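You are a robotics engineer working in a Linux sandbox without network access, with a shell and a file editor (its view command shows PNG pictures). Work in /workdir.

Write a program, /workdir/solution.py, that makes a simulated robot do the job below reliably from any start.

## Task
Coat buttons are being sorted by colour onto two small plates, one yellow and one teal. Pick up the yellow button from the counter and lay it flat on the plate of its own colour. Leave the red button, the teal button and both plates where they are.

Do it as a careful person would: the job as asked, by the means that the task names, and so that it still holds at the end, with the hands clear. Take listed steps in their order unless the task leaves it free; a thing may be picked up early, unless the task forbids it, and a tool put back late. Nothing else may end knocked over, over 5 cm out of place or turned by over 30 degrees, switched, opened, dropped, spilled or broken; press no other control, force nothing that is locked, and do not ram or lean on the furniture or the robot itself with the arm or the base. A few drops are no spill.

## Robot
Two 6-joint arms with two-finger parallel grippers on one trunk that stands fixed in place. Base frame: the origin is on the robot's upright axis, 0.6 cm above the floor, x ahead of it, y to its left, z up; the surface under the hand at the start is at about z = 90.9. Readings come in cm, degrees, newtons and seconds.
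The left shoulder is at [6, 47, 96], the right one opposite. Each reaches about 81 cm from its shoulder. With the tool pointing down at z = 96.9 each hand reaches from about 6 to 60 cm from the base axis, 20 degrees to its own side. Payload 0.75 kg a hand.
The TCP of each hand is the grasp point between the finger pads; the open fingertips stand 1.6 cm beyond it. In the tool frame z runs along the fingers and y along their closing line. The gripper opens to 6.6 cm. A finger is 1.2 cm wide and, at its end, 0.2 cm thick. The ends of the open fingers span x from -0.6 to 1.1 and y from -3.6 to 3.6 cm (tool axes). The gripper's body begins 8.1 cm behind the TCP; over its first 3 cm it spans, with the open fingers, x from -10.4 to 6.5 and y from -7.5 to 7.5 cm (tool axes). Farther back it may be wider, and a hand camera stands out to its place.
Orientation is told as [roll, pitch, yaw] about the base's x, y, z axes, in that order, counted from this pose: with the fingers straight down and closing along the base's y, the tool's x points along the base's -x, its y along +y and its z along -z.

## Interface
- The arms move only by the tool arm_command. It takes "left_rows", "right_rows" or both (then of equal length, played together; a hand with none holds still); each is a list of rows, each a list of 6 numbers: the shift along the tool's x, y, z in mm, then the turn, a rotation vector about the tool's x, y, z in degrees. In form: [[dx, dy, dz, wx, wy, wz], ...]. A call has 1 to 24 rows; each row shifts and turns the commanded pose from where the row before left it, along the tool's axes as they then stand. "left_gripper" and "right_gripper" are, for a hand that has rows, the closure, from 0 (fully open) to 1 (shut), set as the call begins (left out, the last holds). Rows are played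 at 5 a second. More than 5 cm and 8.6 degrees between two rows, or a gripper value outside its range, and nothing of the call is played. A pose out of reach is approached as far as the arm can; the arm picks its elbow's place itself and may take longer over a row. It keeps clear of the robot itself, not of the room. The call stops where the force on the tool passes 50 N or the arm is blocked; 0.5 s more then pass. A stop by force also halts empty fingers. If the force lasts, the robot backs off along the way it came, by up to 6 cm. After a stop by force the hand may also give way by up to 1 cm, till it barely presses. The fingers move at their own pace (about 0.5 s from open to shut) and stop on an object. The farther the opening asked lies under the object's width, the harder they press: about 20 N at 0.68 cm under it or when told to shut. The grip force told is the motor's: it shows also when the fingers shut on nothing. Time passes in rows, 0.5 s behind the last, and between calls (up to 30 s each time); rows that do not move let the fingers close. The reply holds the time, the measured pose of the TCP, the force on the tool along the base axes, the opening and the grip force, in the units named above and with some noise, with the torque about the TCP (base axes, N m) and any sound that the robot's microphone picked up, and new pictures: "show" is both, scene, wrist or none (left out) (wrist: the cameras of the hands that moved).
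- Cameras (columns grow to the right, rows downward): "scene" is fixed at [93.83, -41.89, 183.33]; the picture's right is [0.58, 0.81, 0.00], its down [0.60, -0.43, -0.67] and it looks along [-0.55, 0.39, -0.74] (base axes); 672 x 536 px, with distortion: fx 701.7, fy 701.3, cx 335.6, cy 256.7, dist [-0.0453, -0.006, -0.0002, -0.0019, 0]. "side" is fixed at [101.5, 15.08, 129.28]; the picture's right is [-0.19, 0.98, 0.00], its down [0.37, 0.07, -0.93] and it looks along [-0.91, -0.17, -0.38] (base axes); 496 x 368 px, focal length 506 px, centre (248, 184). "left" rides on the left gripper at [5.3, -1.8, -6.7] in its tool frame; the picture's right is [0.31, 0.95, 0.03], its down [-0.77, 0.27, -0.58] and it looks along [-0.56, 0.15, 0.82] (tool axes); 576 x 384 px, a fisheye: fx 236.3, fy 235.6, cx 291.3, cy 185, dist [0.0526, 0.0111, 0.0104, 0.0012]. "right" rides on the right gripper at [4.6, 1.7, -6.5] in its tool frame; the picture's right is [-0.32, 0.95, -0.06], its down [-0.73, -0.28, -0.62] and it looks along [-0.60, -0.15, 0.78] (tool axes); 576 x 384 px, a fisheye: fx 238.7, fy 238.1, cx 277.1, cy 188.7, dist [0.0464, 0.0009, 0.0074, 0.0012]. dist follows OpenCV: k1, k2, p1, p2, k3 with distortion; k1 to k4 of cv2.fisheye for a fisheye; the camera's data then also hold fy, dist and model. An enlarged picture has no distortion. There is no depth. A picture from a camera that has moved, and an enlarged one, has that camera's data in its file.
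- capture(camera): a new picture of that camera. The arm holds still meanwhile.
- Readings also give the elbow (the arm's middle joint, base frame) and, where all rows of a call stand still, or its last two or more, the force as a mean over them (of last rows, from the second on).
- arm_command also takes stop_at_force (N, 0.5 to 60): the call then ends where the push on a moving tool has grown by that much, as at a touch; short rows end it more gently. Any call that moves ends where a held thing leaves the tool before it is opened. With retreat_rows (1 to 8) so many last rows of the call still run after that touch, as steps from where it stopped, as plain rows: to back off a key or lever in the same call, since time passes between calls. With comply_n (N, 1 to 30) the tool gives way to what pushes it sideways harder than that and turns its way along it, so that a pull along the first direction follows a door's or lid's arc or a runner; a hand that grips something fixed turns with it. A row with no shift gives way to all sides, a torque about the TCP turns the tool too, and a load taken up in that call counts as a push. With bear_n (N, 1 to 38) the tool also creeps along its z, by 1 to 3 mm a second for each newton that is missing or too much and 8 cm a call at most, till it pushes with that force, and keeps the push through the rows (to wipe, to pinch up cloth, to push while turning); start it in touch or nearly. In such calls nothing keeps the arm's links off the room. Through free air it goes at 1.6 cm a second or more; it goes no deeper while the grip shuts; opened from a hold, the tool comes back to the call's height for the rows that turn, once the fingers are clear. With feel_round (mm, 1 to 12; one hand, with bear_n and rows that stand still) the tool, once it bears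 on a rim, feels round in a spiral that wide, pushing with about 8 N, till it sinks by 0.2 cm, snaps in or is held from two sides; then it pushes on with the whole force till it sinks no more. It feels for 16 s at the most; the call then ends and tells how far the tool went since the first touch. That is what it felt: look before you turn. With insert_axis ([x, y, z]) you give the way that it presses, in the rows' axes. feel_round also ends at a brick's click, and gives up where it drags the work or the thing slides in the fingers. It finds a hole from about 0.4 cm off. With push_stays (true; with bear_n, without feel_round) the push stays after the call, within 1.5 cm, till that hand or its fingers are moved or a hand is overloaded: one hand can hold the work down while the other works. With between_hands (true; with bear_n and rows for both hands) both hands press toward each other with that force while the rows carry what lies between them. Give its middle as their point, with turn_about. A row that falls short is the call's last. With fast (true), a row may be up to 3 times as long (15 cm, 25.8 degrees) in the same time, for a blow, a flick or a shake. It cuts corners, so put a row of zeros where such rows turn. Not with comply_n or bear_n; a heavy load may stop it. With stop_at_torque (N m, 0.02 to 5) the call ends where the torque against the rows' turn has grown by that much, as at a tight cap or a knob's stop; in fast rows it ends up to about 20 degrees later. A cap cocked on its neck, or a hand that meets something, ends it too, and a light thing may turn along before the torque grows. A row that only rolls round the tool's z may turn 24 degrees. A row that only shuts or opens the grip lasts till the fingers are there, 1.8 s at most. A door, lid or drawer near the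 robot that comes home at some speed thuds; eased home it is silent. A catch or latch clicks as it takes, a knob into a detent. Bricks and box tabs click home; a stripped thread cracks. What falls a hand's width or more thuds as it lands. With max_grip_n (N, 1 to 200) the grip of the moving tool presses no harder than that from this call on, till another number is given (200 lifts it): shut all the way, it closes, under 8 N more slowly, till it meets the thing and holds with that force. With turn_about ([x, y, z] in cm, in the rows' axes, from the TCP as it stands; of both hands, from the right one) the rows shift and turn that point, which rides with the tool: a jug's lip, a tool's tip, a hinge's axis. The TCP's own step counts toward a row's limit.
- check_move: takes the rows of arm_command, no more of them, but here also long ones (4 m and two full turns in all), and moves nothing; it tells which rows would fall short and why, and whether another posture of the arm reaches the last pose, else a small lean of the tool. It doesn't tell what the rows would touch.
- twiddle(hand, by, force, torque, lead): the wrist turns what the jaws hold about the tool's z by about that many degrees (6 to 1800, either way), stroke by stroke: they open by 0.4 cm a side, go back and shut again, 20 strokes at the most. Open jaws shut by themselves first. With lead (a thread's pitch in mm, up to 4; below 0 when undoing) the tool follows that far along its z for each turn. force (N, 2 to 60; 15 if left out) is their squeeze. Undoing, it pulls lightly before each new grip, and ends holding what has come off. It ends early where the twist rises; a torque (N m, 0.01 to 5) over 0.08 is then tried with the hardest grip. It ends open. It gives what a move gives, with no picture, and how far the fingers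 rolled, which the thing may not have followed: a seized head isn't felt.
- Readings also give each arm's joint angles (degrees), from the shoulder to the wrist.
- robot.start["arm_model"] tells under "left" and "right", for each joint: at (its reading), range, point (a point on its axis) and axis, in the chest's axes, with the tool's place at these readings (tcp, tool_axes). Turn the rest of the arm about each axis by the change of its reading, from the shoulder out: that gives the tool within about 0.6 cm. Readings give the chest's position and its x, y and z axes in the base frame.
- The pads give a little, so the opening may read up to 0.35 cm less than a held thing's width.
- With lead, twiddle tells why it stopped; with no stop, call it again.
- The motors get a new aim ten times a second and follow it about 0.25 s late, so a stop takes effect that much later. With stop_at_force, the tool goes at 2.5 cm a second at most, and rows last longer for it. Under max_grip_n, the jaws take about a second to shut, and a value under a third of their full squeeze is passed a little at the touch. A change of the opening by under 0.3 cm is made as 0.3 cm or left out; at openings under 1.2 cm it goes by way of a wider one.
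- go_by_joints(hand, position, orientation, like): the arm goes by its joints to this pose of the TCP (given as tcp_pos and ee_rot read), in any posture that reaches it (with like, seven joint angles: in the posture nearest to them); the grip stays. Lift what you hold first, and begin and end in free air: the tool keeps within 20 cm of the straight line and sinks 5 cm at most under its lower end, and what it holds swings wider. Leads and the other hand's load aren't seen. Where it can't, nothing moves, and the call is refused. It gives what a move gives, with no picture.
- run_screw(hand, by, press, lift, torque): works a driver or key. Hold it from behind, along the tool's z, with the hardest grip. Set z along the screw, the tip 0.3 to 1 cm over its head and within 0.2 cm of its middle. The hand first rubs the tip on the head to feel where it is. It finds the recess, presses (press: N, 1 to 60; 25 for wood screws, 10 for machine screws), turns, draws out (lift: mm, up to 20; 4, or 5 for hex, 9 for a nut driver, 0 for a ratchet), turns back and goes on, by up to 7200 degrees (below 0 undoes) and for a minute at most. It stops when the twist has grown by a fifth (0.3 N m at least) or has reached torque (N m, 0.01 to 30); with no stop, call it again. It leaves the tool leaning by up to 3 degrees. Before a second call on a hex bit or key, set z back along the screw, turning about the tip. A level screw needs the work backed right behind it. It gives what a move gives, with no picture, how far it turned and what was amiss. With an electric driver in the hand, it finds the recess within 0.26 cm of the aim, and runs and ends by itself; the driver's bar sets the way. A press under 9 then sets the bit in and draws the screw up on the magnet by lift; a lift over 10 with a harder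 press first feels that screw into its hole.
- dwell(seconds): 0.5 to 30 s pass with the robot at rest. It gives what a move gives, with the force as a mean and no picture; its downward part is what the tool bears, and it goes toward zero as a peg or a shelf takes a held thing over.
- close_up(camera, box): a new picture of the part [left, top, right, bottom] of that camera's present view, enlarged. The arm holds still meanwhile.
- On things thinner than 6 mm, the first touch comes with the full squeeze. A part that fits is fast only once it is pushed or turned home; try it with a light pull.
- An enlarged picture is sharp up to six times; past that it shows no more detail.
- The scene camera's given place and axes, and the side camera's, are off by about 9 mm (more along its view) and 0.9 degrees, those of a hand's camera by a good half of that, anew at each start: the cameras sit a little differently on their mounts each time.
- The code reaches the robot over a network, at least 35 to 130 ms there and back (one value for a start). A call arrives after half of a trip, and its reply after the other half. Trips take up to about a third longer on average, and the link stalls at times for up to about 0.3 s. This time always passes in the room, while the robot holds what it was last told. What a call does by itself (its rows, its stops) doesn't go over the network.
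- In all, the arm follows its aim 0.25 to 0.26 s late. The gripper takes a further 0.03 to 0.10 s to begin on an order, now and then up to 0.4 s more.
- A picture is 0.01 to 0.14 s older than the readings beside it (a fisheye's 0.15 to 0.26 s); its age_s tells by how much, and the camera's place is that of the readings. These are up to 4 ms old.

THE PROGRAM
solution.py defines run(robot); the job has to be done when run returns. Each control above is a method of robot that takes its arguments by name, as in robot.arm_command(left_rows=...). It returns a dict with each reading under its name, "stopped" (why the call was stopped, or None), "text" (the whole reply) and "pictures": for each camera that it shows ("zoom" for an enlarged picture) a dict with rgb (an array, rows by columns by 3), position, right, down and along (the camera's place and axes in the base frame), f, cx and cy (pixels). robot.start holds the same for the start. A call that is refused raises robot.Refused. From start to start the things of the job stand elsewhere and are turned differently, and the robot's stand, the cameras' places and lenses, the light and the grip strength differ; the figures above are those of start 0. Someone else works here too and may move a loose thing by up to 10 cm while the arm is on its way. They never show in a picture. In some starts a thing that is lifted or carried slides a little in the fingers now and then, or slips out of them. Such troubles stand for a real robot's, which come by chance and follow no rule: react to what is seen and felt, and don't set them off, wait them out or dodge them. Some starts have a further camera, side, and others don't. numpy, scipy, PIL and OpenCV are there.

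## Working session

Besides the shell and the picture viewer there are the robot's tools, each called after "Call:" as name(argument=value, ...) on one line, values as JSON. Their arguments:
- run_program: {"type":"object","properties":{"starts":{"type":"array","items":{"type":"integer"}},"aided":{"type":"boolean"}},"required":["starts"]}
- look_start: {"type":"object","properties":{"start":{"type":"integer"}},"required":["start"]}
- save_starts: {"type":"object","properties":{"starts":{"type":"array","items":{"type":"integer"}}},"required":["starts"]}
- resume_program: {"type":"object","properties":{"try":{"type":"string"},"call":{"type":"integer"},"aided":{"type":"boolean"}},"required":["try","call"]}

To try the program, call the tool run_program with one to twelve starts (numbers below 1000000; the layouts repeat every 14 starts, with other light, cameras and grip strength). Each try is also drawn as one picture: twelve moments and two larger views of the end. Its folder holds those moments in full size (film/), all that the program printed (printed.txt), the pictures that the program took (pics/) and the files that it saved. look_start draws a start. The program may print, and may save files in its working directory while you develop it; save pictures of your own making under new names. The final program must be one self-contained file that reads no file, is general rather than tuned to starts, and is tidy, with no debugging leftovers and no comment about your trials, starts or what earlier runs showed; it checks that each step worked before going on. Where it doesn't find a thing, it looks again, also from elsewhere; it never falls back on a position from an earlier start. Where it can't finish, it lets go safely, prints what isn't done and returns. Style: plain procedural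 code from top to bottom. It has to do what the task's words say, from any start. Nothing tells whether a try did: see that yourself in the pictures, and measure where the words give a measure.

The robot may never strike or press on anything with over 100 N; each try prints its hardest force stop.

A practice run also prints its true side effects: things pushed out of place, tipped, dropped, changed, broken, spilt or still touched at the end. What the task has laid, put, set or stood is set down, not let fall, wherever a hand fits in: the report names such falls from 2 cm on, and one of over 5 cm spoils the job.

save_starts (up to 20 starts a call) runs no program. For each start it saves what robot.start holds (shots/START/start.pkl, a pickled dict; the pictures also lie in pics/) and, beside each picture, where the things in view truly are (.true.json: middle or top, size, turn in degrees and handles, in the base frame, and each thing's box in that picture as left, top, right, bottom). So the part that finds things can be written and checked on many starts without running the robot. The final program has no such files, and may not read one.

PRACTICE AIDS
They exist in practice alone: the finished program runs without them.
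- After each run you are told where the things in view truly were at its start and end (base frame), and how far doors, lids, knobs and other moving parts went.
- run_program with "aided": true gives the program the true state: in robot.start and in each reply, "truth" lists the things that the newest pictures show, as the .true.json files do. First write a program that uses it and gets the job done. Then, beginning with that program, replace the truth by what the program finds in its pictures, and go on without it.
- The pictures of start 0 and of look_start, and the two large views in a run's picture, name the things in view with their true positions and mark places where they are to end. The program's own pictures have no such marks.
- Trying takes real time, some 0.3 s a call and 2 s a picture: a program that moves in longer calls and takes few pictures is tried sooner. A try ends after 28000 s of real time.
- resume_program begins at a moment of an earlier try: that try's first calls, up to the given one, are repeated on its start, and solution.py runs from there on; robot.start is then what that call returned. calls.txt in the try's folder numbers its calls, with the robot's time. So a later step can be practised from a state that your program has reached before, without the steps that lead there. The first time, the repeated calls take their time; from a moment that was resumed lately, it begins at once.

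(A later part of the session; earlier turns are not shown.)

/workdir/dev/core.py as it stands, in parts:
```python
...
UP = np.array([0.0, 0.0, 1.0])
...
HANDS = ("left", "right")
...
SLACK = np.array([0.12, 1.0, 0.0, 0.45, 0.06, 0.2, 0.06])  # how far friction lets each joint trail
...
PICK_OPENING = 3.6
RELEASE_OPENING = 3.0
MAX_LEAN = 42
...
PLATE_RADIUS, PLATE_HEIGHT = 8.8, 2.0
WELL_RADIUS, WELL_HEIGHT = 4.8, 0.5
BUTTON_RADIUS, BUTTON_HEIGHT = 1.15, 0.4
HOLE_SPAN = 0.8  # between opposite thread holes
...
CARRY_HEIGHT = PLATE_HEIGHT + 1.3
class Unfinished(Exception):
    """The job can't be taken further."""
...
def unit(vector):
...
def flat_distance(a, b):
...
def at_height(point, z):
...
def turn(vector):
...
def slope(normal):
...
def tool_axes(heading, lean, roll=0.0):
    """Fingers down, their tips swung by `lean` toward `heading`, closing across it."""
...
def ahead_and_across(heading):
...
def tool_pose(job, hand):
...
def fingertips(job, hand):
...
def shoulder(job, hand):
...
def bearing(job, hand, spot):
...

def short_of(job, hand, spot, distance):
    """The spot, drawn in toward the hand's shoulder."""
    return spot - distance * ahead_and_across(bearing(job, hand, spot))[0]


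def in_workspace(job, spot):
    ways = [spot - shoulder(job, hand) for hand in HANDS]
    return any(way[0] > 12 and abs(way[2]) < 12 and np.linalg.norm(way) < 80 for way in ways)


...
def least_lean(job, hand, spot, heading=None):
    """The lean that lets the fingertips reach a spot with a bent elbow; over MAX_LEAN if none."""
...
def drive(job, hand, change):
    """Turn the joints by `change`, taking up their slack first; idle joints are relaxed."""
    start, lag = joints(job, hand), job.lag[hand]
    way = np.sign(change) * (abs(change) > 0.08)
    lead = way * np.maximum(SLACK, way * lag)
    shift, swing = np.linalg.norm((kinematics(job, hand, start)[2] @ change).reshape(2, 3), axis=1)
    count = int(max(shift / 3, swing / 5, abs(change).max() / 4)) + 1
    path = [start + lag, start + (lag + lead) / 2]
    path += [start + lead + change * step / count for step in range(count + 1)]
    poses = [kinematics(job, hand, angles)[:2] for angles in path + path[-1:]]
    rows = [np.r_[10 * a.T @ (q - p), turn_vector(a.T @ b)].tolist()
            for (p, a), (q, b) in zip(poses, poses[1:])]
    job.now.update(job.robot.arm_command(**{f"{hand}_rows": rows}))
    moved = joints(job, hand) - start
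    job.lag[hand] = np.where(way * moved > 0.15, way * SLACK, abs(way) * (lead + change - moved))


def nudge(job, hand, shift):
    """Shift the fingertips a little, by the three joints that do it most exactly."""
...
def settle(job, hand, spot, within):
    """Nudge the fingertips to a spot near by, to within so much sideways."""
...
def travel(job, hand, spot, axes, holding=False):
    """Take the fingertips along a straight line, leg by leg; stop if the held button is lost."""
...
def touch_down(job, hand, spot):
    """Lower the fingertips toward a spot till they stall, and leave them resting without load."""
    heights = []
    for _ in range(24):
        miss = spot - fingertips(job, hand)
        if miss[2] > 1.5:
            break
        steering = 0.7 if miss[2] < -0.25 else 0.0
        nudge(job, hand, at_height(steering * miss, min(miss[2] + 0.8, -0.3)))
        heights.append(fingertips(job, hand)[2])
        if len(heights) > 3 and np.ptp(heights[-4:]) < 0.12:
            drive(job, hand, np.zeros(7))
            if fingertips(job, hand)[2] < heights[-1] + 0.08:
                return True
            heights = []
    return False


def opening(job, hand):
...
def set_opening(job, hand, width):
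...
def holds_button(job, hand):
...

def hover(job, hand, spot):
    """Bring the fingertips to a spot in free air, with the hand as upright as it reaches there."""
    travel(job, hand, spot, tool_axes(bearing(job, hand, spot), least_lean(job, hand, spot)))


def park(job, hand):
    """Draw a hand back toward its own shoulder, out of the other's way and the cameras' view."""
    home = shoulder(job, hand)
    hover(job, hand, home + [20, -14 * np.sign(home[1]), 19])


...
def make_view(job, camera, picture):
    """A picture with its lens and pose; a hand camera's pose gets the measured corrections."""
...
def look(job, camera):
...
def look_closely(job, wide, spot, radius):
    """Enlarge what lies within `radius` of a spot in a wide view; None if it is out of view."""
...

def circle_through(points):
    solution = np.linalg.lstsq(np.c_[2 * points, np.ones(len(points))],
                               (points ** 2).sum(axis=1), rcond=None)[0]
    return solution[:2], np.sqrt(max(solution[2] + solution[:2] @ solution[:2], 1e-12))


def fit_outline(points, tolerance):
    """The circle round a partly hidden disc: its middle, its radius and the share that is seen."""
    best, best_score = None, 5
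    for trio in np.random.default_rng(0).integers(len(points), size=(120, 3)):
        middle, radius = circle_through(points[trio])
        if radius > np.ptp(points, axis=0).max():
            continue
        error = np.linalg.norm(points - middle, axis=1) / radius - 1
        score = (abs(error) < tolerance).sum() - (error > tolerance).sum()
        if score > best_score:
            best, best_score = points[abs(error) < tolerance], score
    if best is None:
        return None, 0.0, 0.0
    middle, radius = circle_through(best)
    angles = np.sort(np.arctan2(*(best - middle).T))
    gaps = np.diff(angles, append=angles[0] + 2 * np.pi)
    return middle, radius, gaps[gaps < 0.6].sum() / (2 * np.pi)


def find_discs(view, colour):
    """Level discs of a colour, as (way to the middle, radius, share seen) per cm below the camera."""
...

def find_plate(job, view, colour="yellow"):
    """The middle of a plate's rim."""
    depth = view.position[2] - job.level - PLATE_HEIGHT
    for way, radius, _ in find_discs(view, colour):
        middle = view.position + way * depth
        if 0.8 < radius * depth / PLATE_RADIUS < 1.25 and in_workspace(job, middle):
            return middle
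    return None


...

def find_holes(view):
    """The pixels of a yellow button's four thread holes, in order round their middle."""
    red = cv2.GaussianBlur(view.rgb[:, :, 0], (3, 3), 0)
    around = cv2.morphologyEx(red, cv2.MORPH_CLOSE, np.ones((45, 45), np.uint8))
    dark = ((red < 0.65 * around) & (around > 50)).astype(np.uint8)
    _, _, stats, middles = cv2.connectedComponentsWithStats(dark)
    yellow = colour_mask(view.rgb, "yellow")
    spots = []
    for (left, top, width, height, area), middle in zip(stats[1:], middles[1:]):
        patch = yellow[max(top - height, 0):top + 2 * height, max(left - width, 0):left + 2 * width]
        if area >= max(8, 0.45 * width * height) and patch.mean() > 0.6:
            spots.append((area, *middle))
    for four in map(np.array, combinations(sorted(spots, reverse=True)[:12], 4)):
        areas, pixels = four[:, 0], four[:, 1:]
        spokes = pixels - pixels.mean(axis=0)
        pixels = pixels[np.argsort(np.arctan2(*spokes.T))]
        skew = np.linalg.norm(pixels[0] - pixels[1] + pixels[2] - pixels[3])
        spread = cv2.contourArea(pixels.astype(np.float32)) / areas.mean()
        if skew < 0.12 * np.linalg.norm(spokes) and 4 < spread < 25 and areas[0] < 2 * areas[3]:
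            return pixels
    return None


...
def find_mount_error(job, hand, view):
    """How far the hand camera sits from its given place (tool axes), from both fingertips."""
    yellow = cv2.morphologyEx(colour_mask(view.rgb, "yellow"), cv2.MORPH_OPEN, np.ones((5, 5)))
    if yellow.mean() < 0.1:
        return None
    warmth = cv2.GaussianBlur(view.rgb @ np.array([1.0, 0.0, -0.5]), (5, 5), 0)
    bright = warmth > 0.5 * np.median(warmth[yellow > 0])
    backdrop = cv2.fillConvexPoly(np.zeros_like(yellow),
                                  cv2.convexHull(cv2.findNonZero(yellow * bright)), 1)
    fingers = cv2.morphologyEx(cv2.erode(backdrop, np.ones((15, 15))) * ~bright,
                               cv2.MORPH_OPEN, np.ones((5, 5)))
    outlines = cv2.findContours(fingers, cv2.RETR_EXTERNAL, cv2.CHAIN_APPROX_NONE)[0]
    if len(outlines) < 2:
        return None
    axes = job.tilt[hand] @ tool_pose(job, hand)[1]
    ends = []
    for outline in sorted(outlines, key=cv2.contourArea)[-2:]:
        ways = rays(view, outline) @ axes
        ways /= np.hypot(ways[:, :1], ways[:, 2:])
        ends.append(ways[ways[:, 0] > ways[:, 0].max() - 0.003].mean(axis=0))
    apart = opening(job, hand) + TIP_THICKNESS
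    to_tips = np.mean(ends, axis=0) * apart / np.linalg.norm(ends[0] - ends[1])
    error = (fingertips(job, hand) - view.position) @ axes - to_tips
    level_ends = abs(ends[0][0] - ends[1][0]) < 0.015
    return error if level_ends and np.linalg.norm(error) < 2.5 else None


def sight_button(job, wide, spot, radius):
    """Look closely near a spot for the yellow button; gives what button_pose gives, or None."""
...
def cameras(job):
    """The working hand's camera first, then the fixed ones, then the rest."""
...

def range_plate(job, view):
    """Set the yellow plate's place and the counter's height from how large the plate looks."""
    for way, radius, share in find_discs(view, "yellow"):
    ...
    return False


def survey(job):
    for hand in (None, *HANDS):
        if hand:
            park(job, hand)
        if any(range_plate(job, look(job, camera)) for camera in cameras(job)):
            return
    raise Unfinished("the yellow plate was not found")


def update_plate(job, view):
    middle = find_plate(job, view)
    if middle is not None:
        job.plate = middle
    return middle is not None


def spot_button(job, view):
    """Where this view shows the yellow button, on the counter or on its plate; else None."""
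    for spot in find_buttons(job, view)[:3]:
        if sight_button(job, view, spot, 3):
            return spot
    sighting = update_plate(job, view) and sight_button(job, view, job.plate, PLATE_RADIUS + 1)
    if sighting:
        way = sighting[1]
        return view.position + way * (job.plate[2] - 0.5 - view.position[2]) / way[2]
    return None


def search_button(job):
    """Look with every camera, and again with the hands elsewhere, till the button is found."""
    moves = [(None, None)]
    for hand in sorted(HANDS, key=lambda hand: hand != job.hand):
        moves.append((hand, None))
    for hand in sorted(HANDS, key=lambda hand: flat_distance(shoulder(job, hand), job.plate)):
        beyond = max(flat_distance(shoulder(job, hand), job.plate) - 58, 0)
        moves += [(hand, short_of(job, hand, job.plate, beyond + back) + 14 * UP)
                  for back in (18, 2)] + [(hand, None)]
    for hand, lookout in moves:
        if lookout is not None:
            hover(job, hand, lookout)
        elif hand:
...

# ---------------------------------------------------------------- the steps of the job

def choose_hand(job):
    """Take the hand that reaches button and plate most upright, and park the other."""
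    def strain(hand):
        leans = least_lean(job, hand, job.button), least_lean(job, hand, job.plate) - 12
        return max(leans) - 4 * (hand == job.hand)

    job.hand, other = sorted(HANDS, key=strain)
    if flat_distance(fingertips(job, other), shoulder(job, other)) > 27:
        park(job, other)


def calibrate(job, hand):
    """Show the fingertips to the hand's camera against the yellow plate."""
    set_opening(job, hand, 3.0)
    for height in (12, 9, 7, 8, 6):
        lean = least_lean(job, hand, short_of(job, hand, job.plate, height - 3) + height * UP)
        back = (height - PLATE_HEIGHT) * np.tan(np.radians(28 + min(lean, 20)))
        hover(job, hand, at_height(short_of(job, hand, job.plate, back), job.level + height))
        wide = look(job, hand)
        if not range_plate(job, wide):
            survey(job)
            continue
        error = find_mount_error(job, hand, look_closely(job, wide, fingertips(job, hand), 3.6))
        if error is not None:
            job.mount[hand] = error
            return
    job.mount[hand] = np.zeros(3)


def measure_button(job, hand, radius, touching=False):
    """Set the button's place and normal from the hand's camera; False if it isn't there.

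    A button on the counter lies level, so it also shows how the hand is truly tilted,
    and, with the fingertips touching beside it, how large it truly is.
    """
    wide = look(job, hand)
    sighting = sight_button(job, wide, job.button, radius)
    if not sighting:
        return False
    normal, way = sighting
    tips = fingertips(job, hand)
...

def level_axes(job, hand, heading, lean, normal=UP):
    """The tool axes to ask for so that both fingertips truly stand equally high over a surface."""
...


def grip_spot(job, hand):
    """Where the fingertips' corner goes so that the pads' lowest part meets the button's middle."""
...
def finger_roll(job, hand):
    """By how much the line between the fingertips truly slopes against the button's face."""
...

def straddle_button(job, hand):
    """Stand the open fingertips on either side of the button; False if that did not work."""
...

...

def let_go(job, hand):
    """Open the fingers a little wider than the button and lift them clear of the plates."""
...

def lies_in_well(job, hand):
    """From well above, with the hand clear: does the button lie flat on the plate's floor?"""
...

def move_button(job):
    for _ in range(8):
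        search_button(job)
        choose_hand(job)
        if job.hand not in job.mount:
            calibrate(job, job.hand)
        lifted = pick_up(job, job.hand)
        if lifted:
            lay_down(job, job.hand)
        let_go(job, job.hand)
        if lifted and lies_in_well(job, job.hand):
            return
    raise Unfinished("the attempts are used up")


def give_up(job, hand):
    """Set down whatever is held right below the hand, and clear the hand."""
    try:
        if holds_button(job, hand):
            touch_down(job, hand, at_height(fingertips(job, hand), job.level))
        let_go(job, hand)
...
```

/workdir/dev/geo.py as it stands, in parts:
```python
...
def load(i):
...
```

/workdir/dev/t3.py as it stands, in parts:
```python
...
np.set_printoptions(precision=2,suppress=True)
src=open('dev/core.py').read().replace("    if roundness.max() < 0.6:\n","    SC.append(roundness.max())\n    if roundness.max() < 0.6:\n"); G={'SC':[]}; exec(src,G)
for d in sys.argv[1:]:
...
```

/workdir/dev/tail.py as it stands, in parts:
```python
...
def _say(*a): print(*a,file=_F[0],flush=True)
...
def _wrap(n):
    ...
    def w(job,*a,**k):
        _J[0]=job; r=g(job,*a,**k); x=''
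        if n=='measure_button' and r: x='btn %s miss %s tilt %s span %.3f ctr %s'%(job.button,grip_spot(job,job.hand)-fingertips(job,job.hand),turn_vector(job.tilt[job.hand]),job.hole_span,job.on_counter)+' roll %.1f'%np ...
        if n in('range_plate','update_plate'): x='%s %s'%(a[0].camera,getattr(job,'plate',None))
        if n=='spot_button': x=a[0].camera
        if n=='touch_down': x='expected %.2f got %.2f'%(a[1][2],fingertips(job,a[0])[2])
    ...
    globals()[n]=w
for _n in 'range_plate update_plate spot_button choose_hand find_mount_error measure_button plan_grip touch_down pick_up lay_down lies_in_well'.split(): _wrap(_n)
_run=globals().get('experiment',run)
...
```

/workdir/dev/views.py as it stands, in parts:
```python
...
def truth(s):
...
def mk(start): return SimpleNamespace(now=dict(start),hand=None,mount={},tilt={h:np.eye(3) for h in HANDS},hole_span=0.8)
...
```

```bash
cd /workdir && cp dev/core.py dev/core_v2.py && cat > dev/ed.py <<'EOF'
s=open('dev/core.py').read()
def swap(a,b,new):
    global s
    i=s.index(a); j=s.index(b,i) if b else len(s)
    s=s[:i]+new+s[j:]
def rep(a,b):
    global s
    assert s.count(a)==1,a
    s=s.replace(a,b)
def save(): open('dev/core.py','w').write(s)
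EOF
python3 - <<'EOF'
import sys; sys.path.insert(0,'dev')
from ed import *
rep("""        if len(heights) > 3 and np.ptp(heights[-4:]) < 0.12:
""","""        steps = 2 if heights[-1] < spot[2] + 0.3 else 3
        if len(heights) > steps and np.ptp(heights[-1 - steps:]) < 0.04 * steps:
""")
rep("""    job.lag[hand] = np.where(way * moved > 0.15, way * SLACK, abs(way) * (lead + change - moved))
""","""    lag = np.where(way * moved > 0.15, way * SLACK, abs(way) * (lead + change - moved))
    job.lag[hand] = np.zeros(7) if job.now["stopped"] else lag
""")
swap('def short_of(','def in_workspace','')
swap('def hover(','def park(','''def hover(job, hand, target, back=0.0, twist=0.0):
    """Bring the fingertips `back` short of a target in free air, facing it with a twisted heading."""
    heading = bearing(job, hand, target) + twist
    spot = target - back * ahead_and_across(heading)[0]
    travel(job, hand, spot, tool_axes(heading, least_lean(job, hand, spot, heading)))


''')
rep('''def circle_through(''','''def warmth(rgb):
    """A brightness that is high on yellow and that a white sheen raises little."""
    return cv2.GaussianBlur(rgb @ np.float32([1, 0, -0.5]), (3, 3), 0)


def circle_through(''')
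rep('''    return middle, radius, gaps[gaps < 0.6].sum() / (2 * np.pi)
''','''    arc = gaps[gaps < 0.6].sum() / (2 * np.pi)
    fill = cv2.contourArea(np.float32(points / radius)) / np.pi
    return middle, radius, min(arc, fill)
''')
swap('def find_plate(','def find_holes','''def range_plates(job, view):
    """The middles of the rims of what look like yellow plates, from how large they look."""
    middles = [view.position + way * PLATE_RADIUS / radius
               for way, radius, share in find_discs(view, "yellow") if share > 0.45]
    return [middle for middle in middles if in_workspace(job, middle)]


def find_plates(job, view, colour, least_share):
    """The middles of the rims of what look like plates on the counter."""
    depth = view.position[2] - job.level - PLATE_HEIGHT
    return [view.position + way * depth for way, radius, share in find_discs(view, colour)
            if share > least_share and 0.8 < radius * depth / PLATE_RADIUS < 1.25]


def find_buttons(job, view, colour):
    """The tops of what look like buttons on the counter, the nearest to the plate first."""
    depth = view.position[2] - job.level - BUTTON_HEIGHT
    spots = [view.position + way * depth for way, radius, share in find_discs(view, colour)
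             if share > 0.5 and 0.7 < radius * depth / BUTTON_RADIUS < 1.7]
    return sorted((spot for spot in spots if in_workspace(job, spot)),
                  key=lambda spot: flat_distance(spot, job.plate))


''')
rep('''    red = cv2.GaussianBlur(view.rgb[:, :, 0], (3, 3), 0)
    around = cv2.morphologyEx(red, cv2.MORPH_CLOSE, np.ones((45, 45), np.uint8))
    dark = ((red < 0.65 * around) & (around > 50)).astype(np.uint8)
''','''    warm = warmth(view.rgb)
    around = cv2.morphologyEx(warm, cv2.MORPH_CLOSE, np.ones((45, 45)))
    dark = ((warm < 0.6 * around) & (around > 40)).astype(np.uint8)
''')
rep('''    warmth = cv2.GaussianBlur(view.rgb @ np.array([1.0, 0.0, -0.5]), (5, 5), 0)
    bright = warmth > 0.5 * np.median(warmth[yellow > 0])
''','''    warm = warmth(view.rgb)
    bright = warm > 0.5 * np.median(warm[yellow > 0])
''')
swap('def range_plate(job','# ---------------------------------------------------------------- the steps','''def survey(job):
    """Find the yellow plate, and the counter's height with it, where several cameras agree."""
    sightings = []
    for hand in (None, *HANDS):
        if hand:
            park(job, hand)
        for camera in cameras(job):
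            sightings += [(camera, middle) for middle in range_plates(job, look(job, camera))]
        groups = [{camera: other for camera, other in sightings
                   if np.linalg.norm(other - middle) < 4.5} for _, middle in sightings]
        best = max(groups, key=len, default={})
        if len(best) > 1:
            job.plate = np.median(list(best.values()), axis=0)
            job.level = job.plate[2] - PLATE_HEIGHT
            return
    raise Unfinished("the yellow plate was not found")


def update_plate(job, view):
    """Follow the plate; a distant camera, being less exact, only tells whether it has been moved."""
    near = view.camera == job.hand
    for middle in find_plates(job, view, "yellow", 0.3 if near else 0.6):
        moved = flat_distance(middle, job.plate)
        if moved < 2 * PLATE_RADIUS:
            if near or moved > 4:
                job.plate = middle
            return True
    return False


def look_for_plate(job):
    return any(update_plate(job, look(job, camera)) for camera in cameras(job))


def spot_button(job, view):
    """Where this view shows the yellow button, on the counter or at its plate; else None."""
    update_plate(job, view)
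    places = [(spot, 3) for spot in find_buttons(job, view, "yellow")[:3]]
    places.append((at_height(job.plate, job.level + PLATE_HEIGHT / 2), PLATE_RADIUS + 3))
    for place, radius in places:
        sighting = sight_button(job, view, place, radius)
        if sighting:
            way = sighting[1]
            return view.position + way * (place[2] - view.position[2]) / way[2]
    return None


def search_button(job):
    """Look with every camera, and again with the hands elsewhere, till the button is found."""
    first, second = sorted(HANDS, key=lambda hand: hand != job.hand)
    moves = [(None, None)] + [(first, 9)] * (first == job.hand) + [(first, None), (second, None)]
    moves += [(hand, back) for hand in (first, second) for back in (22, 13, 4, None)]
    for hand, back in moves:
        if back:
            beyond = max(flat_distance(shoulder(job, hand), job.plate) - 62, 0)
            hover(job, hand, at_height(job.plate, job.level + 14), back + beyond)
        elif hand:
            park(job, hand)
        for camera in cameras(job):
            job.button = spot_button(job, look(job, camera))
            if job.button is not None:
                return
    raise Unfinished("the yellow button was not found")


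''')
swap('def choose_hand(','def level_axes','''def choose_hand(job):
    """Take the hand that reaches button and plate most upright, and park the other."""
    if job.hand and flat_distance(job.button, job.plate) < PLATE_RADIUS + 3:
        return
    strain = {hand: max(least_lean(job, hand, job.button), least_lean(job, hand, job.plate) - 12)
              for hand in HANDS}
    job.hand, other = sorted(HANDS, key=lambda hand: strain[hand] - 4 * (hand == job.hand))
    if flat_distance(fingertips(job, other), shoulder(job, other)) > 27:
        park(job, other)


def calibrate(job, hand):
    """Show the fingertips to the hand's camera against the yellow plate."""
    set_opening(job, hand, RELEASE_OPENING)
    for height, twist in ((9, 0), (8, 0), (8, 30), (8, -30), (7, 0)):
        target = at_height(job.plate, job.level + height)
        slant = 27 + min(least_lean(job, hand, target), 24)
        hover(job, hand, target, (height - PLATE_HEIGHT) * np.tan(np.radians(slant)), twist)
        wide = look(job, hand)
        error = find_mount_error(job, hand, look_closely(job, wide, fingertips(job, hand), 3.6))
        if error is not None:
            job.mount[hand] = error
            update_plate(job, wide)
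            return
        look_for_plate(job)
    job.mount[hand] = np.zeros(3)


def measure_button(job, hand, radius, touching=False):
    """Set the button's place and normal from the hand's camera; False if it isn't there.

    A button that lies free on the counter is level, so it also shows how the hand is truly
    tilted, and, with the fingertips touching beside it, how large it truly is.
    """
    wide = look(job, hand)
    sighting = sight_button(job, wide, job.button, radius)
    if not sighting:
        return False
    normal, way = sighting
    tips = fingertips(job, hand)
    spot = wide.position + way * job.hole_span
    free = (flat_distance(spot, job.plate) > PLATE_RADIUS + 3 or
            any(flat_distance(spot, disc) < 2 for disc in find_buttons(job, wide, "yellow")))
    if free and slope(normal) < 14:
        span = (normal @ (tips - wide.position) + BUTTON_HEIGHT) / (normal @ way)
        if touching and abs(span / HOLE_SPAN - 1) < 0.12:
            job.hole_span = span
        levelling = turn(np.degrees(np.cross(normal, UP)))
        job.tilt[hand] = levelling @ job.tilt[hand]
        spot, normal = tips + levelling @ (wide.position + way * job.hole_span - tips), UP
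        job.level = spot[2] - BUTTON_HEIGHT
    job.button, job.button_normal = spot, normal
    return True


def inspect_button(job, hand, twist):
    """Measure button and plate from just above the button, and note what lies around them."""
    hover(job, hand, at_height(job.button, job.level + 7), 1.5, twist)
    set_opening(job, hand, PICK_OPENING)
    if not measure_button(job, hand, 6):
        return False
    view = look(job, hand)
    update_plate(job, view)
    job.neighbours = [(plate, PLATE_RADIUS) for plate in find_plates(job, view, "teal", 0.3)]
    job.neighbours += [(button, BUTTON_RADIUS) for button in find_buttons(job, view, "red")]
    job.neighbours.append((job.plate, PLATE_RADIUS))
    return True


def lies_in_well(job):
    return slope(job.button_normal) < 6 and flat_distance(job.button, job.plate) < WELL_RADIUS - 1


def lies_on_counter(job):
    return (flat_distance(job.button, job.plate) > WELL_RADIUS + 2 and
            job.button[2] < job.level + PLATE_HEIGHT - 0.6)


def plan_grip(job, hand, twist):
    """The heading and lean that keep the hand upright and the fingers off their neighbours."""
    place_lean = least_lean(job, hand, place_spot(job, hand))
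    options = []
    for swing in range(-75, 76, 15):
        heading = bearing(job, hand, job.button) + swing
        lean = max(least_lean(job, hand, job.button, heading), min(place_lean - 12, 18))
        ahead, across = ahead_and_across(heading)
        if lies_on_counter(job):
            fingers = [job.button + side * (PICK_OPENING / 2 + 0.2 * rise) * across
                       - rise * np.tan(np.radians(lean)) * ahead
                       for side in (-1, 1) for rise in (0, PLATE_HEIGHT)]
            crowding = max(0, *(radius + 1.2 - flat_distance(finger, middle)
                                for finger in fingers for middle, radius in job.neighbours))
        else:
            crowding = abs(across @ (job.button - job.plate)) / WELL_RADIUS
        if lean <= MAX_LEAN:
            options.append((lean + 0.1 * abs(swing - twist) + 40 * crowding, heading, lean))
    if not options or place_lean > MAX_LEAN:
        raise Unfinished("the button or the plate is out of reach")
    return min(options)[1:]


''')
swap('def straddle_button(','def let_go','''def duck_under_rim(job, hand, spot):
    """Where the plate's rim is in the way down to a spot, go down outside the rim first."""
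    overlap = PLATE_RADIUS + 2 - flat_distance(spot, job.plate)
    if overlap > 0:
        outside = spot + overlap * unit(at_height(spot - job.plate, 0))
        for height in (PLATE_HEIGHT + 1.3, 1.0):
            settle(job, hand, outside + height * UP, 0.3)


def straddle_button(job, hand, twist):
    """Stand the open fingertips on either side of the button; False if that did not work."""
    planned = job.button
    heading, lean = plan_grip(job, hand, twist)
    ahead, across = ahead_and_across(heading)
    for attempt in range(5):
        travel(job, hand, job.button + 3.3 * UP - 0.4 * ahead,
               level_axes(job, hand, heading, lean + 4, job.button_normal))
        if not measure_button(job, hand, 2.5) or flat_distance(job.button, planned) > 2:
            return False
        if attempt == 0 and abs(finger_roll(job, hand)) > 1.3:
            continue
        spot = grip_spot(job, hand)
        if lies_on_counter(job):
            duck_under_rim(job, hand, spot)
        settle(job, hand, spot + 1.2 * UP, 0.15)
        if not touch_down(job, hand, spot) or not measure_button(job, hand, 2.2, touching=True):
            return False
        miss = grip_spot(job, hand) - fingertips(job, hand)
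        errors = np.abs([miss @ ahead, miss @ across, miss[2], finger_roll(job, hand)])
        if (errors < [0.25, 0.35, 0.3, 2.5 + 0.3 * attempt]).all():
            return True
        nudge(job, hand, 2 * UP)
    return False


def pick_up(job, hand, twist):
    if not straddle_button(job, hand, twist):
        return False
    job.grip_lean = np.degrees(np.arcsin(-tool_pose(job, hand)[1][:, 0] @ job.button_normal))
    set_opening(job, hand, 0.0)
    if opening(job, hand) < 1.6 * BUTTON_RADIUS:
        return False
    settle(job, hand, at_height(fingertips(job, hand), job.level + CARRY_HEIGHT), 1.0)
    return holds_button(job, hand)


def place_spot(job, hand):
    """The middle of the plate's well, or a little short of it at a long reach."""
    middle = at_height(job.plate, job.level + WELL_HEIGHT)
    short = 0.4 + np.clip((least_lean(job, hand, middle) - 18) / 5, 0, 1.8)
    return middle - short * ahead_and_across(bearing(job, hand, middle))[0]


def lay_down(job, hand):
    """Carry the button low to the plate and set it down on the well's floor, unless it slips out."""
    for _ in range(8):
        seen = look_for_plate(job)
        spot = place_spot(job, hand)
        heading = bearing(job, hand, spot)
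        if not seen:
            spot = fingertips(job, hand) - 3 * ahead_and_across(heading)[0]
        distance = flat_distance(spot, fingertips(job, hand))
        above = at_height(spot, job.level + CARRY_HEIGHT)
        lean = max(least_lean(job, hand, above), job.grip_lean + 3)
        if distance > 1:
            travel(job, hand, above, level_axes(job, hand, heading, lean), holding=True)
        if not holds_button(job, hand):
            return
        if seen and distance < 4.5:
            if touch_down(job, hand, spot) and fingertips(job, hand)[2] < spot[2] + 1.3:
                return
            settle(job, hand, above, 1.0)
    raise Unfinished("the button could not be brought down on the yellow plate")


''')
swap('def move_button(','def give_up','''def move_button(job):
    """Find the button and move it, again and again till it is seen lying flat in the well."""
    for twist in (0, 0, 0, 30, -30, 0, 45, -45, 0, 0):
        search_button(job)
        choose_hand(job)
        hand = job.hand
        if hand not in job.mount:
            calibrate(job, hand)
        if not inspect_button(job, hand, twist):
            continue
        if lies_in_well(job):
            hover(job, hand, at_height(job.plate, job.level + 14), 10)
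            return
        if pick_up(job, hand, twist):
            lay_down(job, hand)
        let_go(job, hand)
    raise Unfinished("the attempts are used up")


''')
save()
t=open('dev/tail.py').read()
t=t.replace("'range_plate update_plate","'survey update_plate").replace("ctr %s'","slope %.1f r %.1f'").replace("job.on_counter)","slope(job.button_normal),flat_distance(job.button,job.plate))")
t=t.replace("        if n=='spot_button'","        if n=='survey': x=job.plate\n        if n=='spot_button'")
open('dev/tail.py','w').write(t)
EOF
cat > dev/t5.py <<'EOF'
from views import *
import core
class NeedPark(Exception): pass
def park(job,h): raise NeedPark
core.park=park; E=[]
starts=[(s,pickle.load(open(f'shots/{s}/start.pkl','rb'))) for s in range(40)]+[(int(d.split('start')[1]),pickle.load(open(d+'/log.pkl','rb'))[0][3]) for d in glob.glob('runs/009*')]
for side in(1,0):
  np_=0; E=[]
  for s,st in starts:
    st=dict(st); st['pictures']={c:p for c,p in st['pictures'].items() if side or c!='side'}
    job=mk(st); job.robot=SimpleNamespace(start=st,capture=lambda camera:st)
    try: survey(job); E.append(job.plate-truth(s))
    except NeedPark: np_+=1
  print('side',side,'need park',np_,np.percentile(E,[0,5,50,95,100],axis=0).T)
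print([s for s,st in starts if 'side' not in st['pictures']])
for d in sorted(glob.glob('runs/009*'))+sorted(glob.glob('runs/005*'))+['runs/010_start47']:
    L=pickle.load(open(d+'/log.pkl','rb')); job=mk(L[0][3]); o=''
    for i,(n,tag,k,r) in enumerate(L):
        if n=='arm_command': job.now.update(r)
        if n=='close_up':
            v=make_view(job,k['camera'],r['pictures']['zoom'])
            if 'calibrate' in tag: o+=' %s '%find_mount_error(job,k['camera'],v)
            else: o+='.' if find_holes(v) is None else 'H'
    print(d,o)
EOF
python3 dev/t5.py
```

```text
side 1 need park 2 [[-3.24 -1.11 -0.13  1.58  2.14]
 [-1.43 -0.74  0.16  1.05  1.61]
 [-1.25 -0.67  0.43  1.34  1.83]]
side 0 need park 20 [[-2.92 -1.41 -0.2   0.85  0.88]
 [-1.75 -1.14 -0.04  1.16  1.31]
 [-1.53 -1.03  0.25  1.83  1.91]]
[]
runs/009_start42 H None  [ 0.56  0.06 -0.12] HHHH
runs/009_start44 H [-0.78  0.88  0.49] H.HHHHHHH
runs/009_start45 H [-0.58  0.25  0.46] HHHH
runs/009_start46 H [-0.31 -0.04 -0.29] HHHH
runs/009_start47 ..........................
runs/009_start50 ....H [ 0.09 -0.06  0.02] HHHH
runs/009_start52 H [-0.5  -0.18  0.05] HHHH
runs/009_start53 H None  [-0.74  0.07  0.44] HHHH
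runs/009_start54 H [ 0.    0.04 -0.09] HHHH
runs/009_start55 H None  [-0.25 -0.77  0.49] H.HHHHHHHHH
runs/005_start6 H None  [0.16 0.39 0.06] HHHHH
runs/005_start7 H.H [-0.2   0.83  0.34] HHHH.HHHHH
runs/005_start9 H [ 0.5  -0.23 -0.83] HHHHHHHHHHH
runs/010_start47 .HH...
```

```bash
cd /workdir && cat > dev/exp8.py <<'EOF'

def mkjob(robot):
    return SimpleNamespace(robot=robot, now=dict(robot.start), hand=None, mount={}, hole_span=HOLE_SPAN,
        lag={hand: np.zeros(7) for hand in HANDS}, tilt={hand: np.eye(3) for hand in HANDS})
def tr(job,msg):
    T=job.robot.capture(camera=job.hand)['truth']
    P=[t for t in T if t['name']=='used plate']
    if not P: return _say('##',msg,'no plate')
    p=np.array(P[0]['centre']); B=sorted([t for t in T if t['name']=='coat button'],key=lambda t:flat_distance(np.array(t['centre']),p))
    _say('##',msg,'plate',p,P[0]['tilt'],*(['btn r %.1f dz %.1f tilt'%(flat_distance(np.array(B[0]['centre']),p),B[0]['centre'][2]-p[2]+1),B[0]['tilt']] if B else []))
RADII=(4.5,5.6,7.3,8.5,9.1,9.7)
def experiment(robot):
    job=mkjob(robot); survey(job); move_button(job); tr(job,'first')
    for r in RADII:
        h=job.hand
        for _ in range(3):
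            if inspect_button(job,h,0) and pick_up(job,h,0): break
            let_go(job,h); search_button(job)
        hd=bearing(job,h,job.plate); spot=at_height(job.plate-(r+.4)*ahead_and_across(hd+20)[0],job.level+CARRY_HEIGHT)
        travel(job,h,spot,level_axes(job,h,hd,job.grip_lean+3),holding=True); let_go(job,h); tr(job,'drop %s'%r)
        try: move_button(job)
        except Unfinished as e: _say('##',e); tr(job,'fail'); return
        tr(job,'after')
EOF
cat dev/core.py dev/exp8.py dev/tail.py > solution.py
```

```text
(no output)
```

Call:
run_program(starts=[47,54,7], aided=true)

```text
start 47: the program crashed; ended at 20 s after 19 calls; force stops 0; side effects: none; picture: runs/011_start47/film.png
truly, at the start (base frame, cm): coat button middle [33.4, -1.0, 90.8], turned -104.0 degrees; used plate middle [45.0, 11.4, 91.6], turned -94.0 degrees; coat button middle [38.4, -3.9, 90.8], turned 87.0 degrees; dishwasher program dial middle [28.3, 18.8, 79.3], turned to 0.0 degrees (shut 0.0, open 240.0); small plate middle [54.1, 30.3, 91.6], turned 87.0 degrees; coat button middle [54.1, 30.3, 91.3], turned 87.0 degrees; slow cooker dial middle [35.5, 51.1, 96.6], turned to 0.0 degrees (shut 0.0, open 150.0)
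truly, at the end (base frame, cm): coat button middle [33.4, -1.0, 90.8], turned -104.0 degrees; used plate middle [45.0, 11.4, 91.6], turned -94.0 degrees; coat button middle [38.4, -3.9, 90.8], turned 87.0 degrees; small plate middle [54.1, 30.3, 91.6], turned 87.0 degrees; coat button middle [54.1, 30.3, 91.3], turned 87.0 degrees; faucet spout middle [66.5, -49.2, 111.2], turned to 0.0 degrees (shut -20.0, open 95.0)
truly, parts that move: dishwasher program dial turns from 0 (shut) to 240 (open) degrees: 0 at the start, 0 to 0 on the way, 0 at the end; slow cooker dial turns from 0 (shut) to 150 (open) degrees: 0 at the start, 0 to 0 on the way, 0 at the end; faucet spout turns from -20 (shut) to 95 (open) degrees: 0 at the start, 0 to 0 on the way, 0 at the end
Traceback (most recent call last):
  File "solution.py", line 868, in run
    try: _run(_Rec(robot))
         ~~~~^^^^^^^^^^^^^
  File "solution.py", line 823, in experiment
    job=mkjob(robot); survey(job); move_button(job); tr(job,'first')
                                   ~~~~~~~~~~~^^^^^
  File "solution.py", line 780, in move_button
    if lies_in_well(job):
       ~~~~~~~~~~~~^^^^^
  File "solution.py", line 855, in w
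    _J[0]=job; r=g(job,*a,**k); x=''
                 ~^^^^^^^^^^^^
TypeError: lies_in_well() missing 1 required positional argument: 'hand'

start 54: the program crashed; ended at 17 s after 18 calls; force stops 0; side effects: none; picture: runs/011_start54/film.png
truly, at the start (base frame, cm): coat button middle [38.1, 1.6, 91.1], turned -37.0 degrees; used plate middle [54.0, 6.7, 91.9], turned -82.0 degrees; coat button middle [43.0, -6.2, 91.1], turned 87.0 degrees; dishwasher program dial middle [32.8, 16.5, 79.7], turned to 0.0 degrees (shut 0.0, open 240.0); small plate middle [58.6, 28.1, 91.9], turned 87.0 degrees; coat button middle [58.6, 28.1, 91.6], turned 87.0 degrees; slow cooker dial middle [39.9, 48.9, 96.9], turned to 0.0 degrees (shut 0.0, open 150.0)
truly, at the end (base frame, cm): coat button middle [38.1, 1.6, 91.1], turned -37.0 degrees; used plate middle [54.0, 6.7, 91.9], turned -82.0 degrees; coat button middle [43.0, -6.2, 91.1], turned 87.0 degrees; small plate middle [58.6, 28.1, 91.9], turned 87.0 degrees; coat button middle [58.6, 28.1, 91.6], turned 87.0 degrees
truly, parts that move: dishwasher program dial turns from 0 (shut) to 240 (open) degrees: 0 at the start, 0 to 0 on the way, 0 at the end; slow cooker dial turns from 0 (shut) to 150 (open) degrees: 0 at the start, 0 to 0 on the way, 0 at the end
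Traceback (most recent call last):
  File "solution.py", line 868, in run
    try: _run(_Rec(robot))
         ~~~~^^^^^^^^^^^^^
  File "solution.py", line 823, in experiment
    job=mkjob(robot); survey(job); move_button(job); tr(job,'first')
                                   ~~~~~~~~~~~^^^^^
  File "solution.py", line 780, in move_button
    if lies_in_well(job):
       ~~~~~~~~~~~~^^^^^
  File "solution.py", line 855, in w
    _J[0]=job; r=g(job,*a,**k); x=''
                 ~^^^^^^^^^^^^
TypeError: lies_in_well() missing 1 required positional argument: 'hand'

start 7: the program crashed; ended at 12 s after 16 calls; force stops 0; side effects: none; picture: runs/011_start7/film.png
truly, at the start (base frame, cm): coat button middle [34.5, 12.6, 92.7], turned 38.0 degrees; used plate middle [50.2, 12.4, 93.5], turned 5.0 degrees; small plate middle [50.4, 39.5, 93.5], turned 96.0 degrees; coat button middle [50.4, 39.5, 93.2], turned 96.0 degrees; slow cooker dial middle [28.7, 57.1, 98.4], turned to 0.0 degrees (shut 0.0, open 150.0); slow cooker lid middle [42.2, 63.7, 113.1], turned -64.0 degrees; slow cooker middle [42.1, 63.7, 101.8], turned -64.0 degrees; dishwasher program dial middle [26.7, 24.0, 81.2], turned to 0.0 degrees (shut 0.0, open 240.0); coat button middle [40.3, 3.2, 92.7], turned 96.0 degrees
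truly, at the end (base frame, cm): coat button middle [34.5, 12.6, 92.7], turned 38.0 degrees; used plate middle [50.2, 12.4, 93.5], turned 5.0 degrees; coat button middle [40.3, 3.2, 92.7], turned 96.0 degrees; dishwasher program dial middle [26.7, 24.0, 81.2], turned to 0.0 degrees (shut 0.0, open 240.0); dishwasher start button middle [30.7, -3.7, 80.6], slid to -0.0 (shut 0.0, open 0.2); small plate middle [50.4, 39.5, 93.5], turned 96.0 degrees; coat button middle [50.4, 39.5, 93.2], turned 96.0 degrees
truly, parts that move: slow cooker dial turns from 0 (shut) to 150 (open) degrees: 0 at the start, 0 to 0 on the way, 0 at the end; dishwasher program dial turns from 0 (shut) to 240 (open) degrees: 0 at the start, 0 to 0 on the way, 0 at the end; dishwasher start button slides from 0 (shut) to 2 (open) mm: -0 at the start, -0 to -0 on the way, -0 at the end
Traceback (most recent call last):
  File "solution.py", line 868, in run
    try: _run(_Rec(robot))
         ~~~~^^^^^^^^^^^^^
  File "solution.py", line 823, in experiment
    job=mkjob(robot); survey(job); move_button(job); tr(job,'first')
                                   ~~~~~~~~~~~^^^^^
  File "solution.py", line 780, in move_button
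    if lies_in_well(job):
       ~~~~~~~~~~~~^^^^^
  File "solution.py", line 855, in w
    _J[0]=job; r=g(job,*a,**k); x=''
                 ~^^^^^^^^^^^^
TypeError: lies_in_well() missing 1 required positional argument: 'hand'
```

```bash
cd /workdir && python3 - <<'EOF'
import sys; sys.path.insert(0,'dev')
from ed import *
swap('def lies_in_well(job, hand)','def move_button','')
save()
EOF
cat > dev/lint.py <<'EOF'
import ast,builtins,sys,collections
src=open(sys.argv[1]).read(); T=ast.parse(src)
F=[n for n in T.body if isinstance(n,ast.FunctionDef)]
print('dups',[k for k,v in collections.Counter(f.name for f in F).items() if v>1])
G={}; exec(src,G); used=collections.Counter(n.id for n in ast.walk(T) if isinstance(n,ast.Name) and isinstance(n.ctx,ast.Load))
print('unused',[k for k in G if k not in used and not k.startswith('__')])
D={f.name:f for f in F}
for f in F:
    loc={n.id for n in ast.walk(f) if isinstance(n,ast.Name) and isinstance(n.ctx,ast.Store)}|{n.arg for n in ast.walk(f) if isinstance(n,ast.arg)}|{n.name for n in ast.walk(f) if isinstance(n,ast.FunctionDef)}
    ld={n.id for n in ast.walk(f) if isinstance(n,ast.Name) and isinstance(n.ctx,ast.Load)}
    for x in ld-loc-set(G)-set(dir(builtins)): print('undefined',f.name,x)
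    for x in loc-ld-{'_',f.name}: print('unused local',f.name,x)
    for c in ast.walk(f):
        if isinstance(c,ast.Call) and isinstance(c.func,ast.Name) and c.func.id in D:
            a=D[c.func.id].args; n=len(c.args)+len(c.keywords)
            if not len(a.args)-len(a.defaults)<=n<=len(a.args): print('arity',f.name,c.func.id)
print('long',[i+1 for i,l in enumerate(src.split('\n')) if len(l)>100], len(src.split('\n')))
EOF
python3 dev/lint.py dev/core.py; cat dev/core.py dev/exp8.py dev/tail.py > solution.py
```

```text
dups []
unused ['run']
undefined give_up reason
undefined run reason
long [238, 336, 504, 727] 798
```

Call:
run_program(starts=[47,54,7], aided=true)

```text
start 47: the program ran to its end; ended at 627 s after 576 calls; force stops 0; side effects: none; picture: runs/012_start47/film.png
truly, at the start (base frame, cm): coat button middle [33.4, -1.0, 90.8], turned -104.0 degrees; used plate middle [45.0, 11.4, 91.6], turned -94.0 degrees; coat button middle [38.4, -3.9, 90.8], turned 87.0 degrees; dishwasher program dial middle [28.3, 18.8, 79.3], turned to 0.0 degrees (shut 0.0, open 240.0); small plate middle [54.1, 30.3, 91.6], turned 87.0 degrees; coat button middle [54.1, 30.3, 91.3], turned 87.0 degrees; slow cooker dial middle [35.5, 51.1, 96.6], turned to 0.0 degrees (shut 0.0, open 150.0)
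truly, at the end (base frame, cm): coat button middle [49.6, 12.0, 91.3], turned -43.0 degrees; used plate middle [49.7, 12.1, 91.6], turned -101.0 degrees; small plate middle [54.1, 30.3, 91.6], turned 87.0 degrees; coat button middle [54.1, 30.3, 91.3], turned 87.0 degrees; coat button middle [38.4, -3.9, 90.8], turned 87.0 degrees; slow cooker dial middle [35.5, 51.1, 96.6], turned to 0.0 degrees (shut 0.0, open 150.0); slow cooker lid middle [49.8, 55.6, 111.2], turned -73.0 degrees; slow cooker middle [49.7, 55.6, 99.9], turned -73.0 degrees; faucet spout middle [66.5, -49.2, 111.2], turned to 0.0 degrees (shut -20.0, open 95.0); dishcloth middle [67.4, -43.2, 99.7], its own corners [[67.6, -49.0, 94.2], [67.9, -38.3, 94.6], [67.3, -38.0, 94.8], [67.5, -48.5, 94.9]], 15% lying open
truly, parts that move: dishwasher program dial turns from 0 (shut) to 240 (open) degrees: 0 at the start, 0 to 0 on the way, 0 at the end; slow cooker dial turns from 0 (shut) to 150 (open) degrees: 0 at the start, 0 to 0 on the way, 0 at the end; faucet spout turns from -20 (shut) to 95 (open) degrees: 0 at the start, 0 to 0 on the way, 0 at the end

start 54: the program ran to its end; ended at 444 s after 439 calls; force stops 0; side effects: none; picture: runs/012_start54/film.png
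truly, at the start (base frame, cm): coat button middle [38.1, 1.6, 91.1], turned -37.0 degrees; used plate middle [54.0, 6.7, 91.9], turned -82.0 degrees; coat button middle [43.0, -6.2, 91.1], turned 87.0 degrees; dishwasher program dial middle [32.8, 16.5, 79.7], turned to 0.0 degrees (shut 0.0, open 240.0); small plate middle [58.6, 28.1, 91.9], turned 87.0 degrees; coat button middle [58.6, 28.1, 91.6], turned 87.0 degrees; slow cooker dial middle [39.9, 48.9, 96.9], turned to 0.0 degrees (shut 0.0, open 150.0)
truly, at the end (base frame, cm): coat button middle [54.1, 8.4, 91.6], turned 157.0 degrees; used plate middle [54.6, 8.1, 91.9], turned -90.0 degrees; small plate middle [58.6, 28.1, 91.9], turned 87.0 degrees; coat button middle [58.6, 28.1, 91.6], turned 87.0 degrees; coat button middle [43.0, -6.2, 91.1], turned 87.0 degrees; slow cooker dial middle [39.9, 48.9, 96.9], turned to 0.0 degrees (shut 0.0, open 150.0); slow cooker lid middle [54.3, 53.4, 111.5], turned -73.0 degrees; slow cooker middle [54.2, 53.3, 100.2], turned -73.0 degrees
truly, parts that move: dishwasher program dial turns from 0 (shut) to 240 (open) degrees: 0 at the start, 0 to 0 on the way, 0 at the end; slow cooker dial turns from 0 (shut) to 150 (open) degrees: 0 at the start, 0 to 0 on the way, 0 at the end

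start 7: the program ran to its end; ended at 636 s after 578 calls; force stops 0; side effects: coat button was let fall 3 cm into its place; picture: runs/012_start7/film.png
truly, at the start (base frame, cm): coat button middle [34.5, 12.6, 92.7], turned 38.0 degrees; used plate middle [50.2, 12.4, 93.5], turned 5.0 degrees; small plate middle [50.4, 39.5, 93.5], turned 96.0 degrees; coat button middle [50.4, 39.5, 93.2], turned 96.0 degrees; slow cooker dial middle [28.7, 57.1, 98.4], turned to 0.0 degrees (shut 0.0, open 150.0); slow cooker lid middle [42.2, 63.7, 113.1], turned -64.0 degrees; slow cooker middle [42.1, 63.7, 101.8], turned -64.0 degrees; dishwasher program dial middle [26.7, 24.0, 81.2], turned to 0.0 degrees (shut 0.0, open 240.0); coat button middle [40.3, 3.2, 92.7], turned 96.0 degrees
truly, at the end (base frame, cm): coat button middle [48.6, 11.7, 93.2], turned 46.0 degrees; used plate middle [50.6, 12.2, 93.5], turned 7.0 degrees; coat button middle [40.3, 3.2, 92.7], turned 96.0 degrees; small plate middle [50.4, 39.5, 93.5], turned 96.0 degrees; coat button middle [50.4, 39.5, 93.2], turned 96.0 degrees; dishwasher program dial middle [26.7, 24.0, 81.2], turned to 0.0 degrees (shut 0.0, open 240.0); dishwasher start button middle [30.7, -3.7, 80.6], slid to -0.0 (shut 0.0, open 0.2); slow cooker dial middle [28.7, 57.1, 98.4], turned to 0.0 degrees (shut 0.0, open 150.0)
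truly, parts that move: slow cooker dial turns from 0 (shut) to 150 (open) degrees: 0 at the start, 0 to 0 on the way, 0 at the end; dishwasher program dial turns from 0 (shut) to 240 (open) degrees: 0 at the start, 0 to 0 on the way, 0 at the end; dishwasher start button slides from 0 (shut) to 2 (open) mm: -0 at the start, -0 to -0 on the way, -0 at the end
```

```bash
cd /workdir && cat > dev/sum.sh <<'EOF'
for d in "$@"; do echo == $d; awk '/^##/{printf "%s  | before: %s\n",$0,acc; acc=""} /touch_down (True|False)/{acc=acc"t"} /pick_up False/{acc=acc"F"$1" "} /pick_up True/{acc=acc"P"$1" "} /held thing left/{acc=acc"(slip)"} /measure_button False/{acc=acc"m"} END{if(acc)print acc}' $d/log.txt | sed 's/  */ /g'; done
EOF
sh dev/sum.sh runs/012_*
```

```text
== runs/012_start47
## first plate [45. 11.5 91.6] 0 btn r 0.1 dz 0.7 tilt 0 | before: tP38 t
## drop 4.5 plate [46.1 10.9 91.6] 0 btn r 2.4 dz 0.7 tilt 180 | before: tttP114 
## after plate [46.1 10.9 91.6] 0 btn r 2.4 dz 0.7 tilt 180 | before: 
## drop 5.6 plate [46.4 11.4 91.6] 0 btn r 2.4 dz 0.7 tilt 0 | before: tP149 
## after plate [46.4 11.4 91.6] 0 btn r 2.4 dz 0.7 tilt 0 | before: 
## drop 7.3 plate [47.7 11. 91.6] 0 btn r 9.4 dz 0.2 tilt 180 | before: tttP212 
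## after plate [47.4 11.1 91.6] 0 btn r 0.1 dz 0.7 tilt 180 | before: ttP263 t
## drop 8.5 plate [48. 11.6 91.6] 0 btn r 10.5 dz 0.2 tilt 0 | before: tP315 
## after plate [48.2 11.6 91.6] 0 btn r 0.1 dz 0.7 tilt 0 | before: ttP355 t
## drop 9.1 plate [48.8 11.9 91.6] 0 btn r 9.6 dz 0.2 tilt 0 | before: tttP433 
## after plate [49. 11.8 91.6] 0 btn r 0.1 dz 0.7 tilt 0 | before: tP465 t
## drop 9.7 plate [49.5 12.2 91.6] 0 btn r 10.0 dz 0.2 tilt 0 | before: F497 tP522 
## after plate [49.7 12.1 91.6] 0 btn r 0.1 dz 0.7 tilt 0 | before: tP553 t
== runs/012_start54
## first plate [54. 6.9 91.9] 0 btn r 0.4 dz 0.7 tilt 0 | before: tP38 t
## drop 4.5 plate [54. 7.1 91.9] 0 btn r 3.1 dz 0.7 tilt 0 | before: F70 tP93 
## after plate [54. 7.1 91.9] 0 btn r 3.1 dz 0.7 tilt 0 | before: 
## drop 5.6 plate [54.4 8. 91.9] 0 btn r 2.1 dz 0.7 tilt 0 | before: tP132 
## after plate [54.4 8. 91.9] 0 btn r 2.1 dz 0.7 tilt 0 | before: 
## drop 7.3 plate [54.8 8.6 91.9] 0 btn r 2.6 dz 0.7 tilt 0 | before: tP166 
## after plate [54.8 8.6 91.9] 0 btn r 2.6 dz 0.7 tilt 0 | before: 
## drop 8.5 plate [55.1 9.3 91.9] 0 btn r 9.4 dz 0.2 tilt 180 | before: tP202 
## after plate [55.5 9.1 91.9] 0 btn r 0.1 dz 0.7 tilt 180 | before: tP232 t
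## drop 9.1 plate [55.6 9.1 91.9] 0 btn r 9.6 dz 0.2 tilt 0 | before: ttP289 
## after plate [55.6 9.1 91.9] 0 btn r 0.2 dz 0.7 tilt 0 | before: tP321 t
## drop 9.7 plate [54.8 7.9 91.9] 0 btn r 13.6 dz 0.2 tilt 0 | before: tF363 tP389 
## after plate [54.6 8.1 91.9] 0 btn r 0.6 dz 0.7 tilt 0 | before: tP417 t
== runs/012_start7
## first plate [50.2 12.4 93.5] 0 btn r 0.3 dz 0.7 tilt 0 | before: ttP47 t
## drop 4.5 plate [50.2 12.4 93.5] 0 btn r 3.1 dz 0.7 tilt 0 | before: tP90 
## after plate [50.2 12.4 93.5] 0 btn r 3.1 dz 0.7 tilt 0 | before: 
## drop 5.6 plate [50.2 12.4 93.5] 0 btn r 2.0 dz 0.7 tilt 180 | before: tP125 
## after plate [50.2 12.4 93.5] 0 btn r 2.0 dz 0.7 tilt 180 | before: 
## drop 7.3 plate [50.2 12.4 93.5] 0 btn r 1.9 dz 0.7 tilt 180 | before: tmF159 tmF189 tmF217 
## after plate [50.2 12.4 93.5] 0 btn r 1.9 dz 0.7 tilt 180 | before: 
## drop 8.5 plate [50.4 12.3 93.5] 0 btn r 2.0 dz 0.7 tilt 180 | before: tmF254 ttmF296 tmF322 
## after plate [50.4 12.3 93.5] 0 btn r 2.0 dz 0.7 tilt 180 | before: 
## drop 9.1 plate [50.4 12.3 93.5] 0 btn r 1.9 dz 0.7 tilt 180 | before: tmF359 tmF385 tmF410 
## after plate [50.4 12.3 93.5] 0 btn r 1.9 dz 0.7 tilt 180 | before: 
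## drop 9.7 plate [50.6 12.2 93.5] 0 btn r 2.1 dz 0.7 tilt 180 | before: tttttmF511 tmF537 tmF562 
## after plate [50.6 12.2 93.5] 0 btn r 2.1 dz 0.7 tilt 180 | before: 
```

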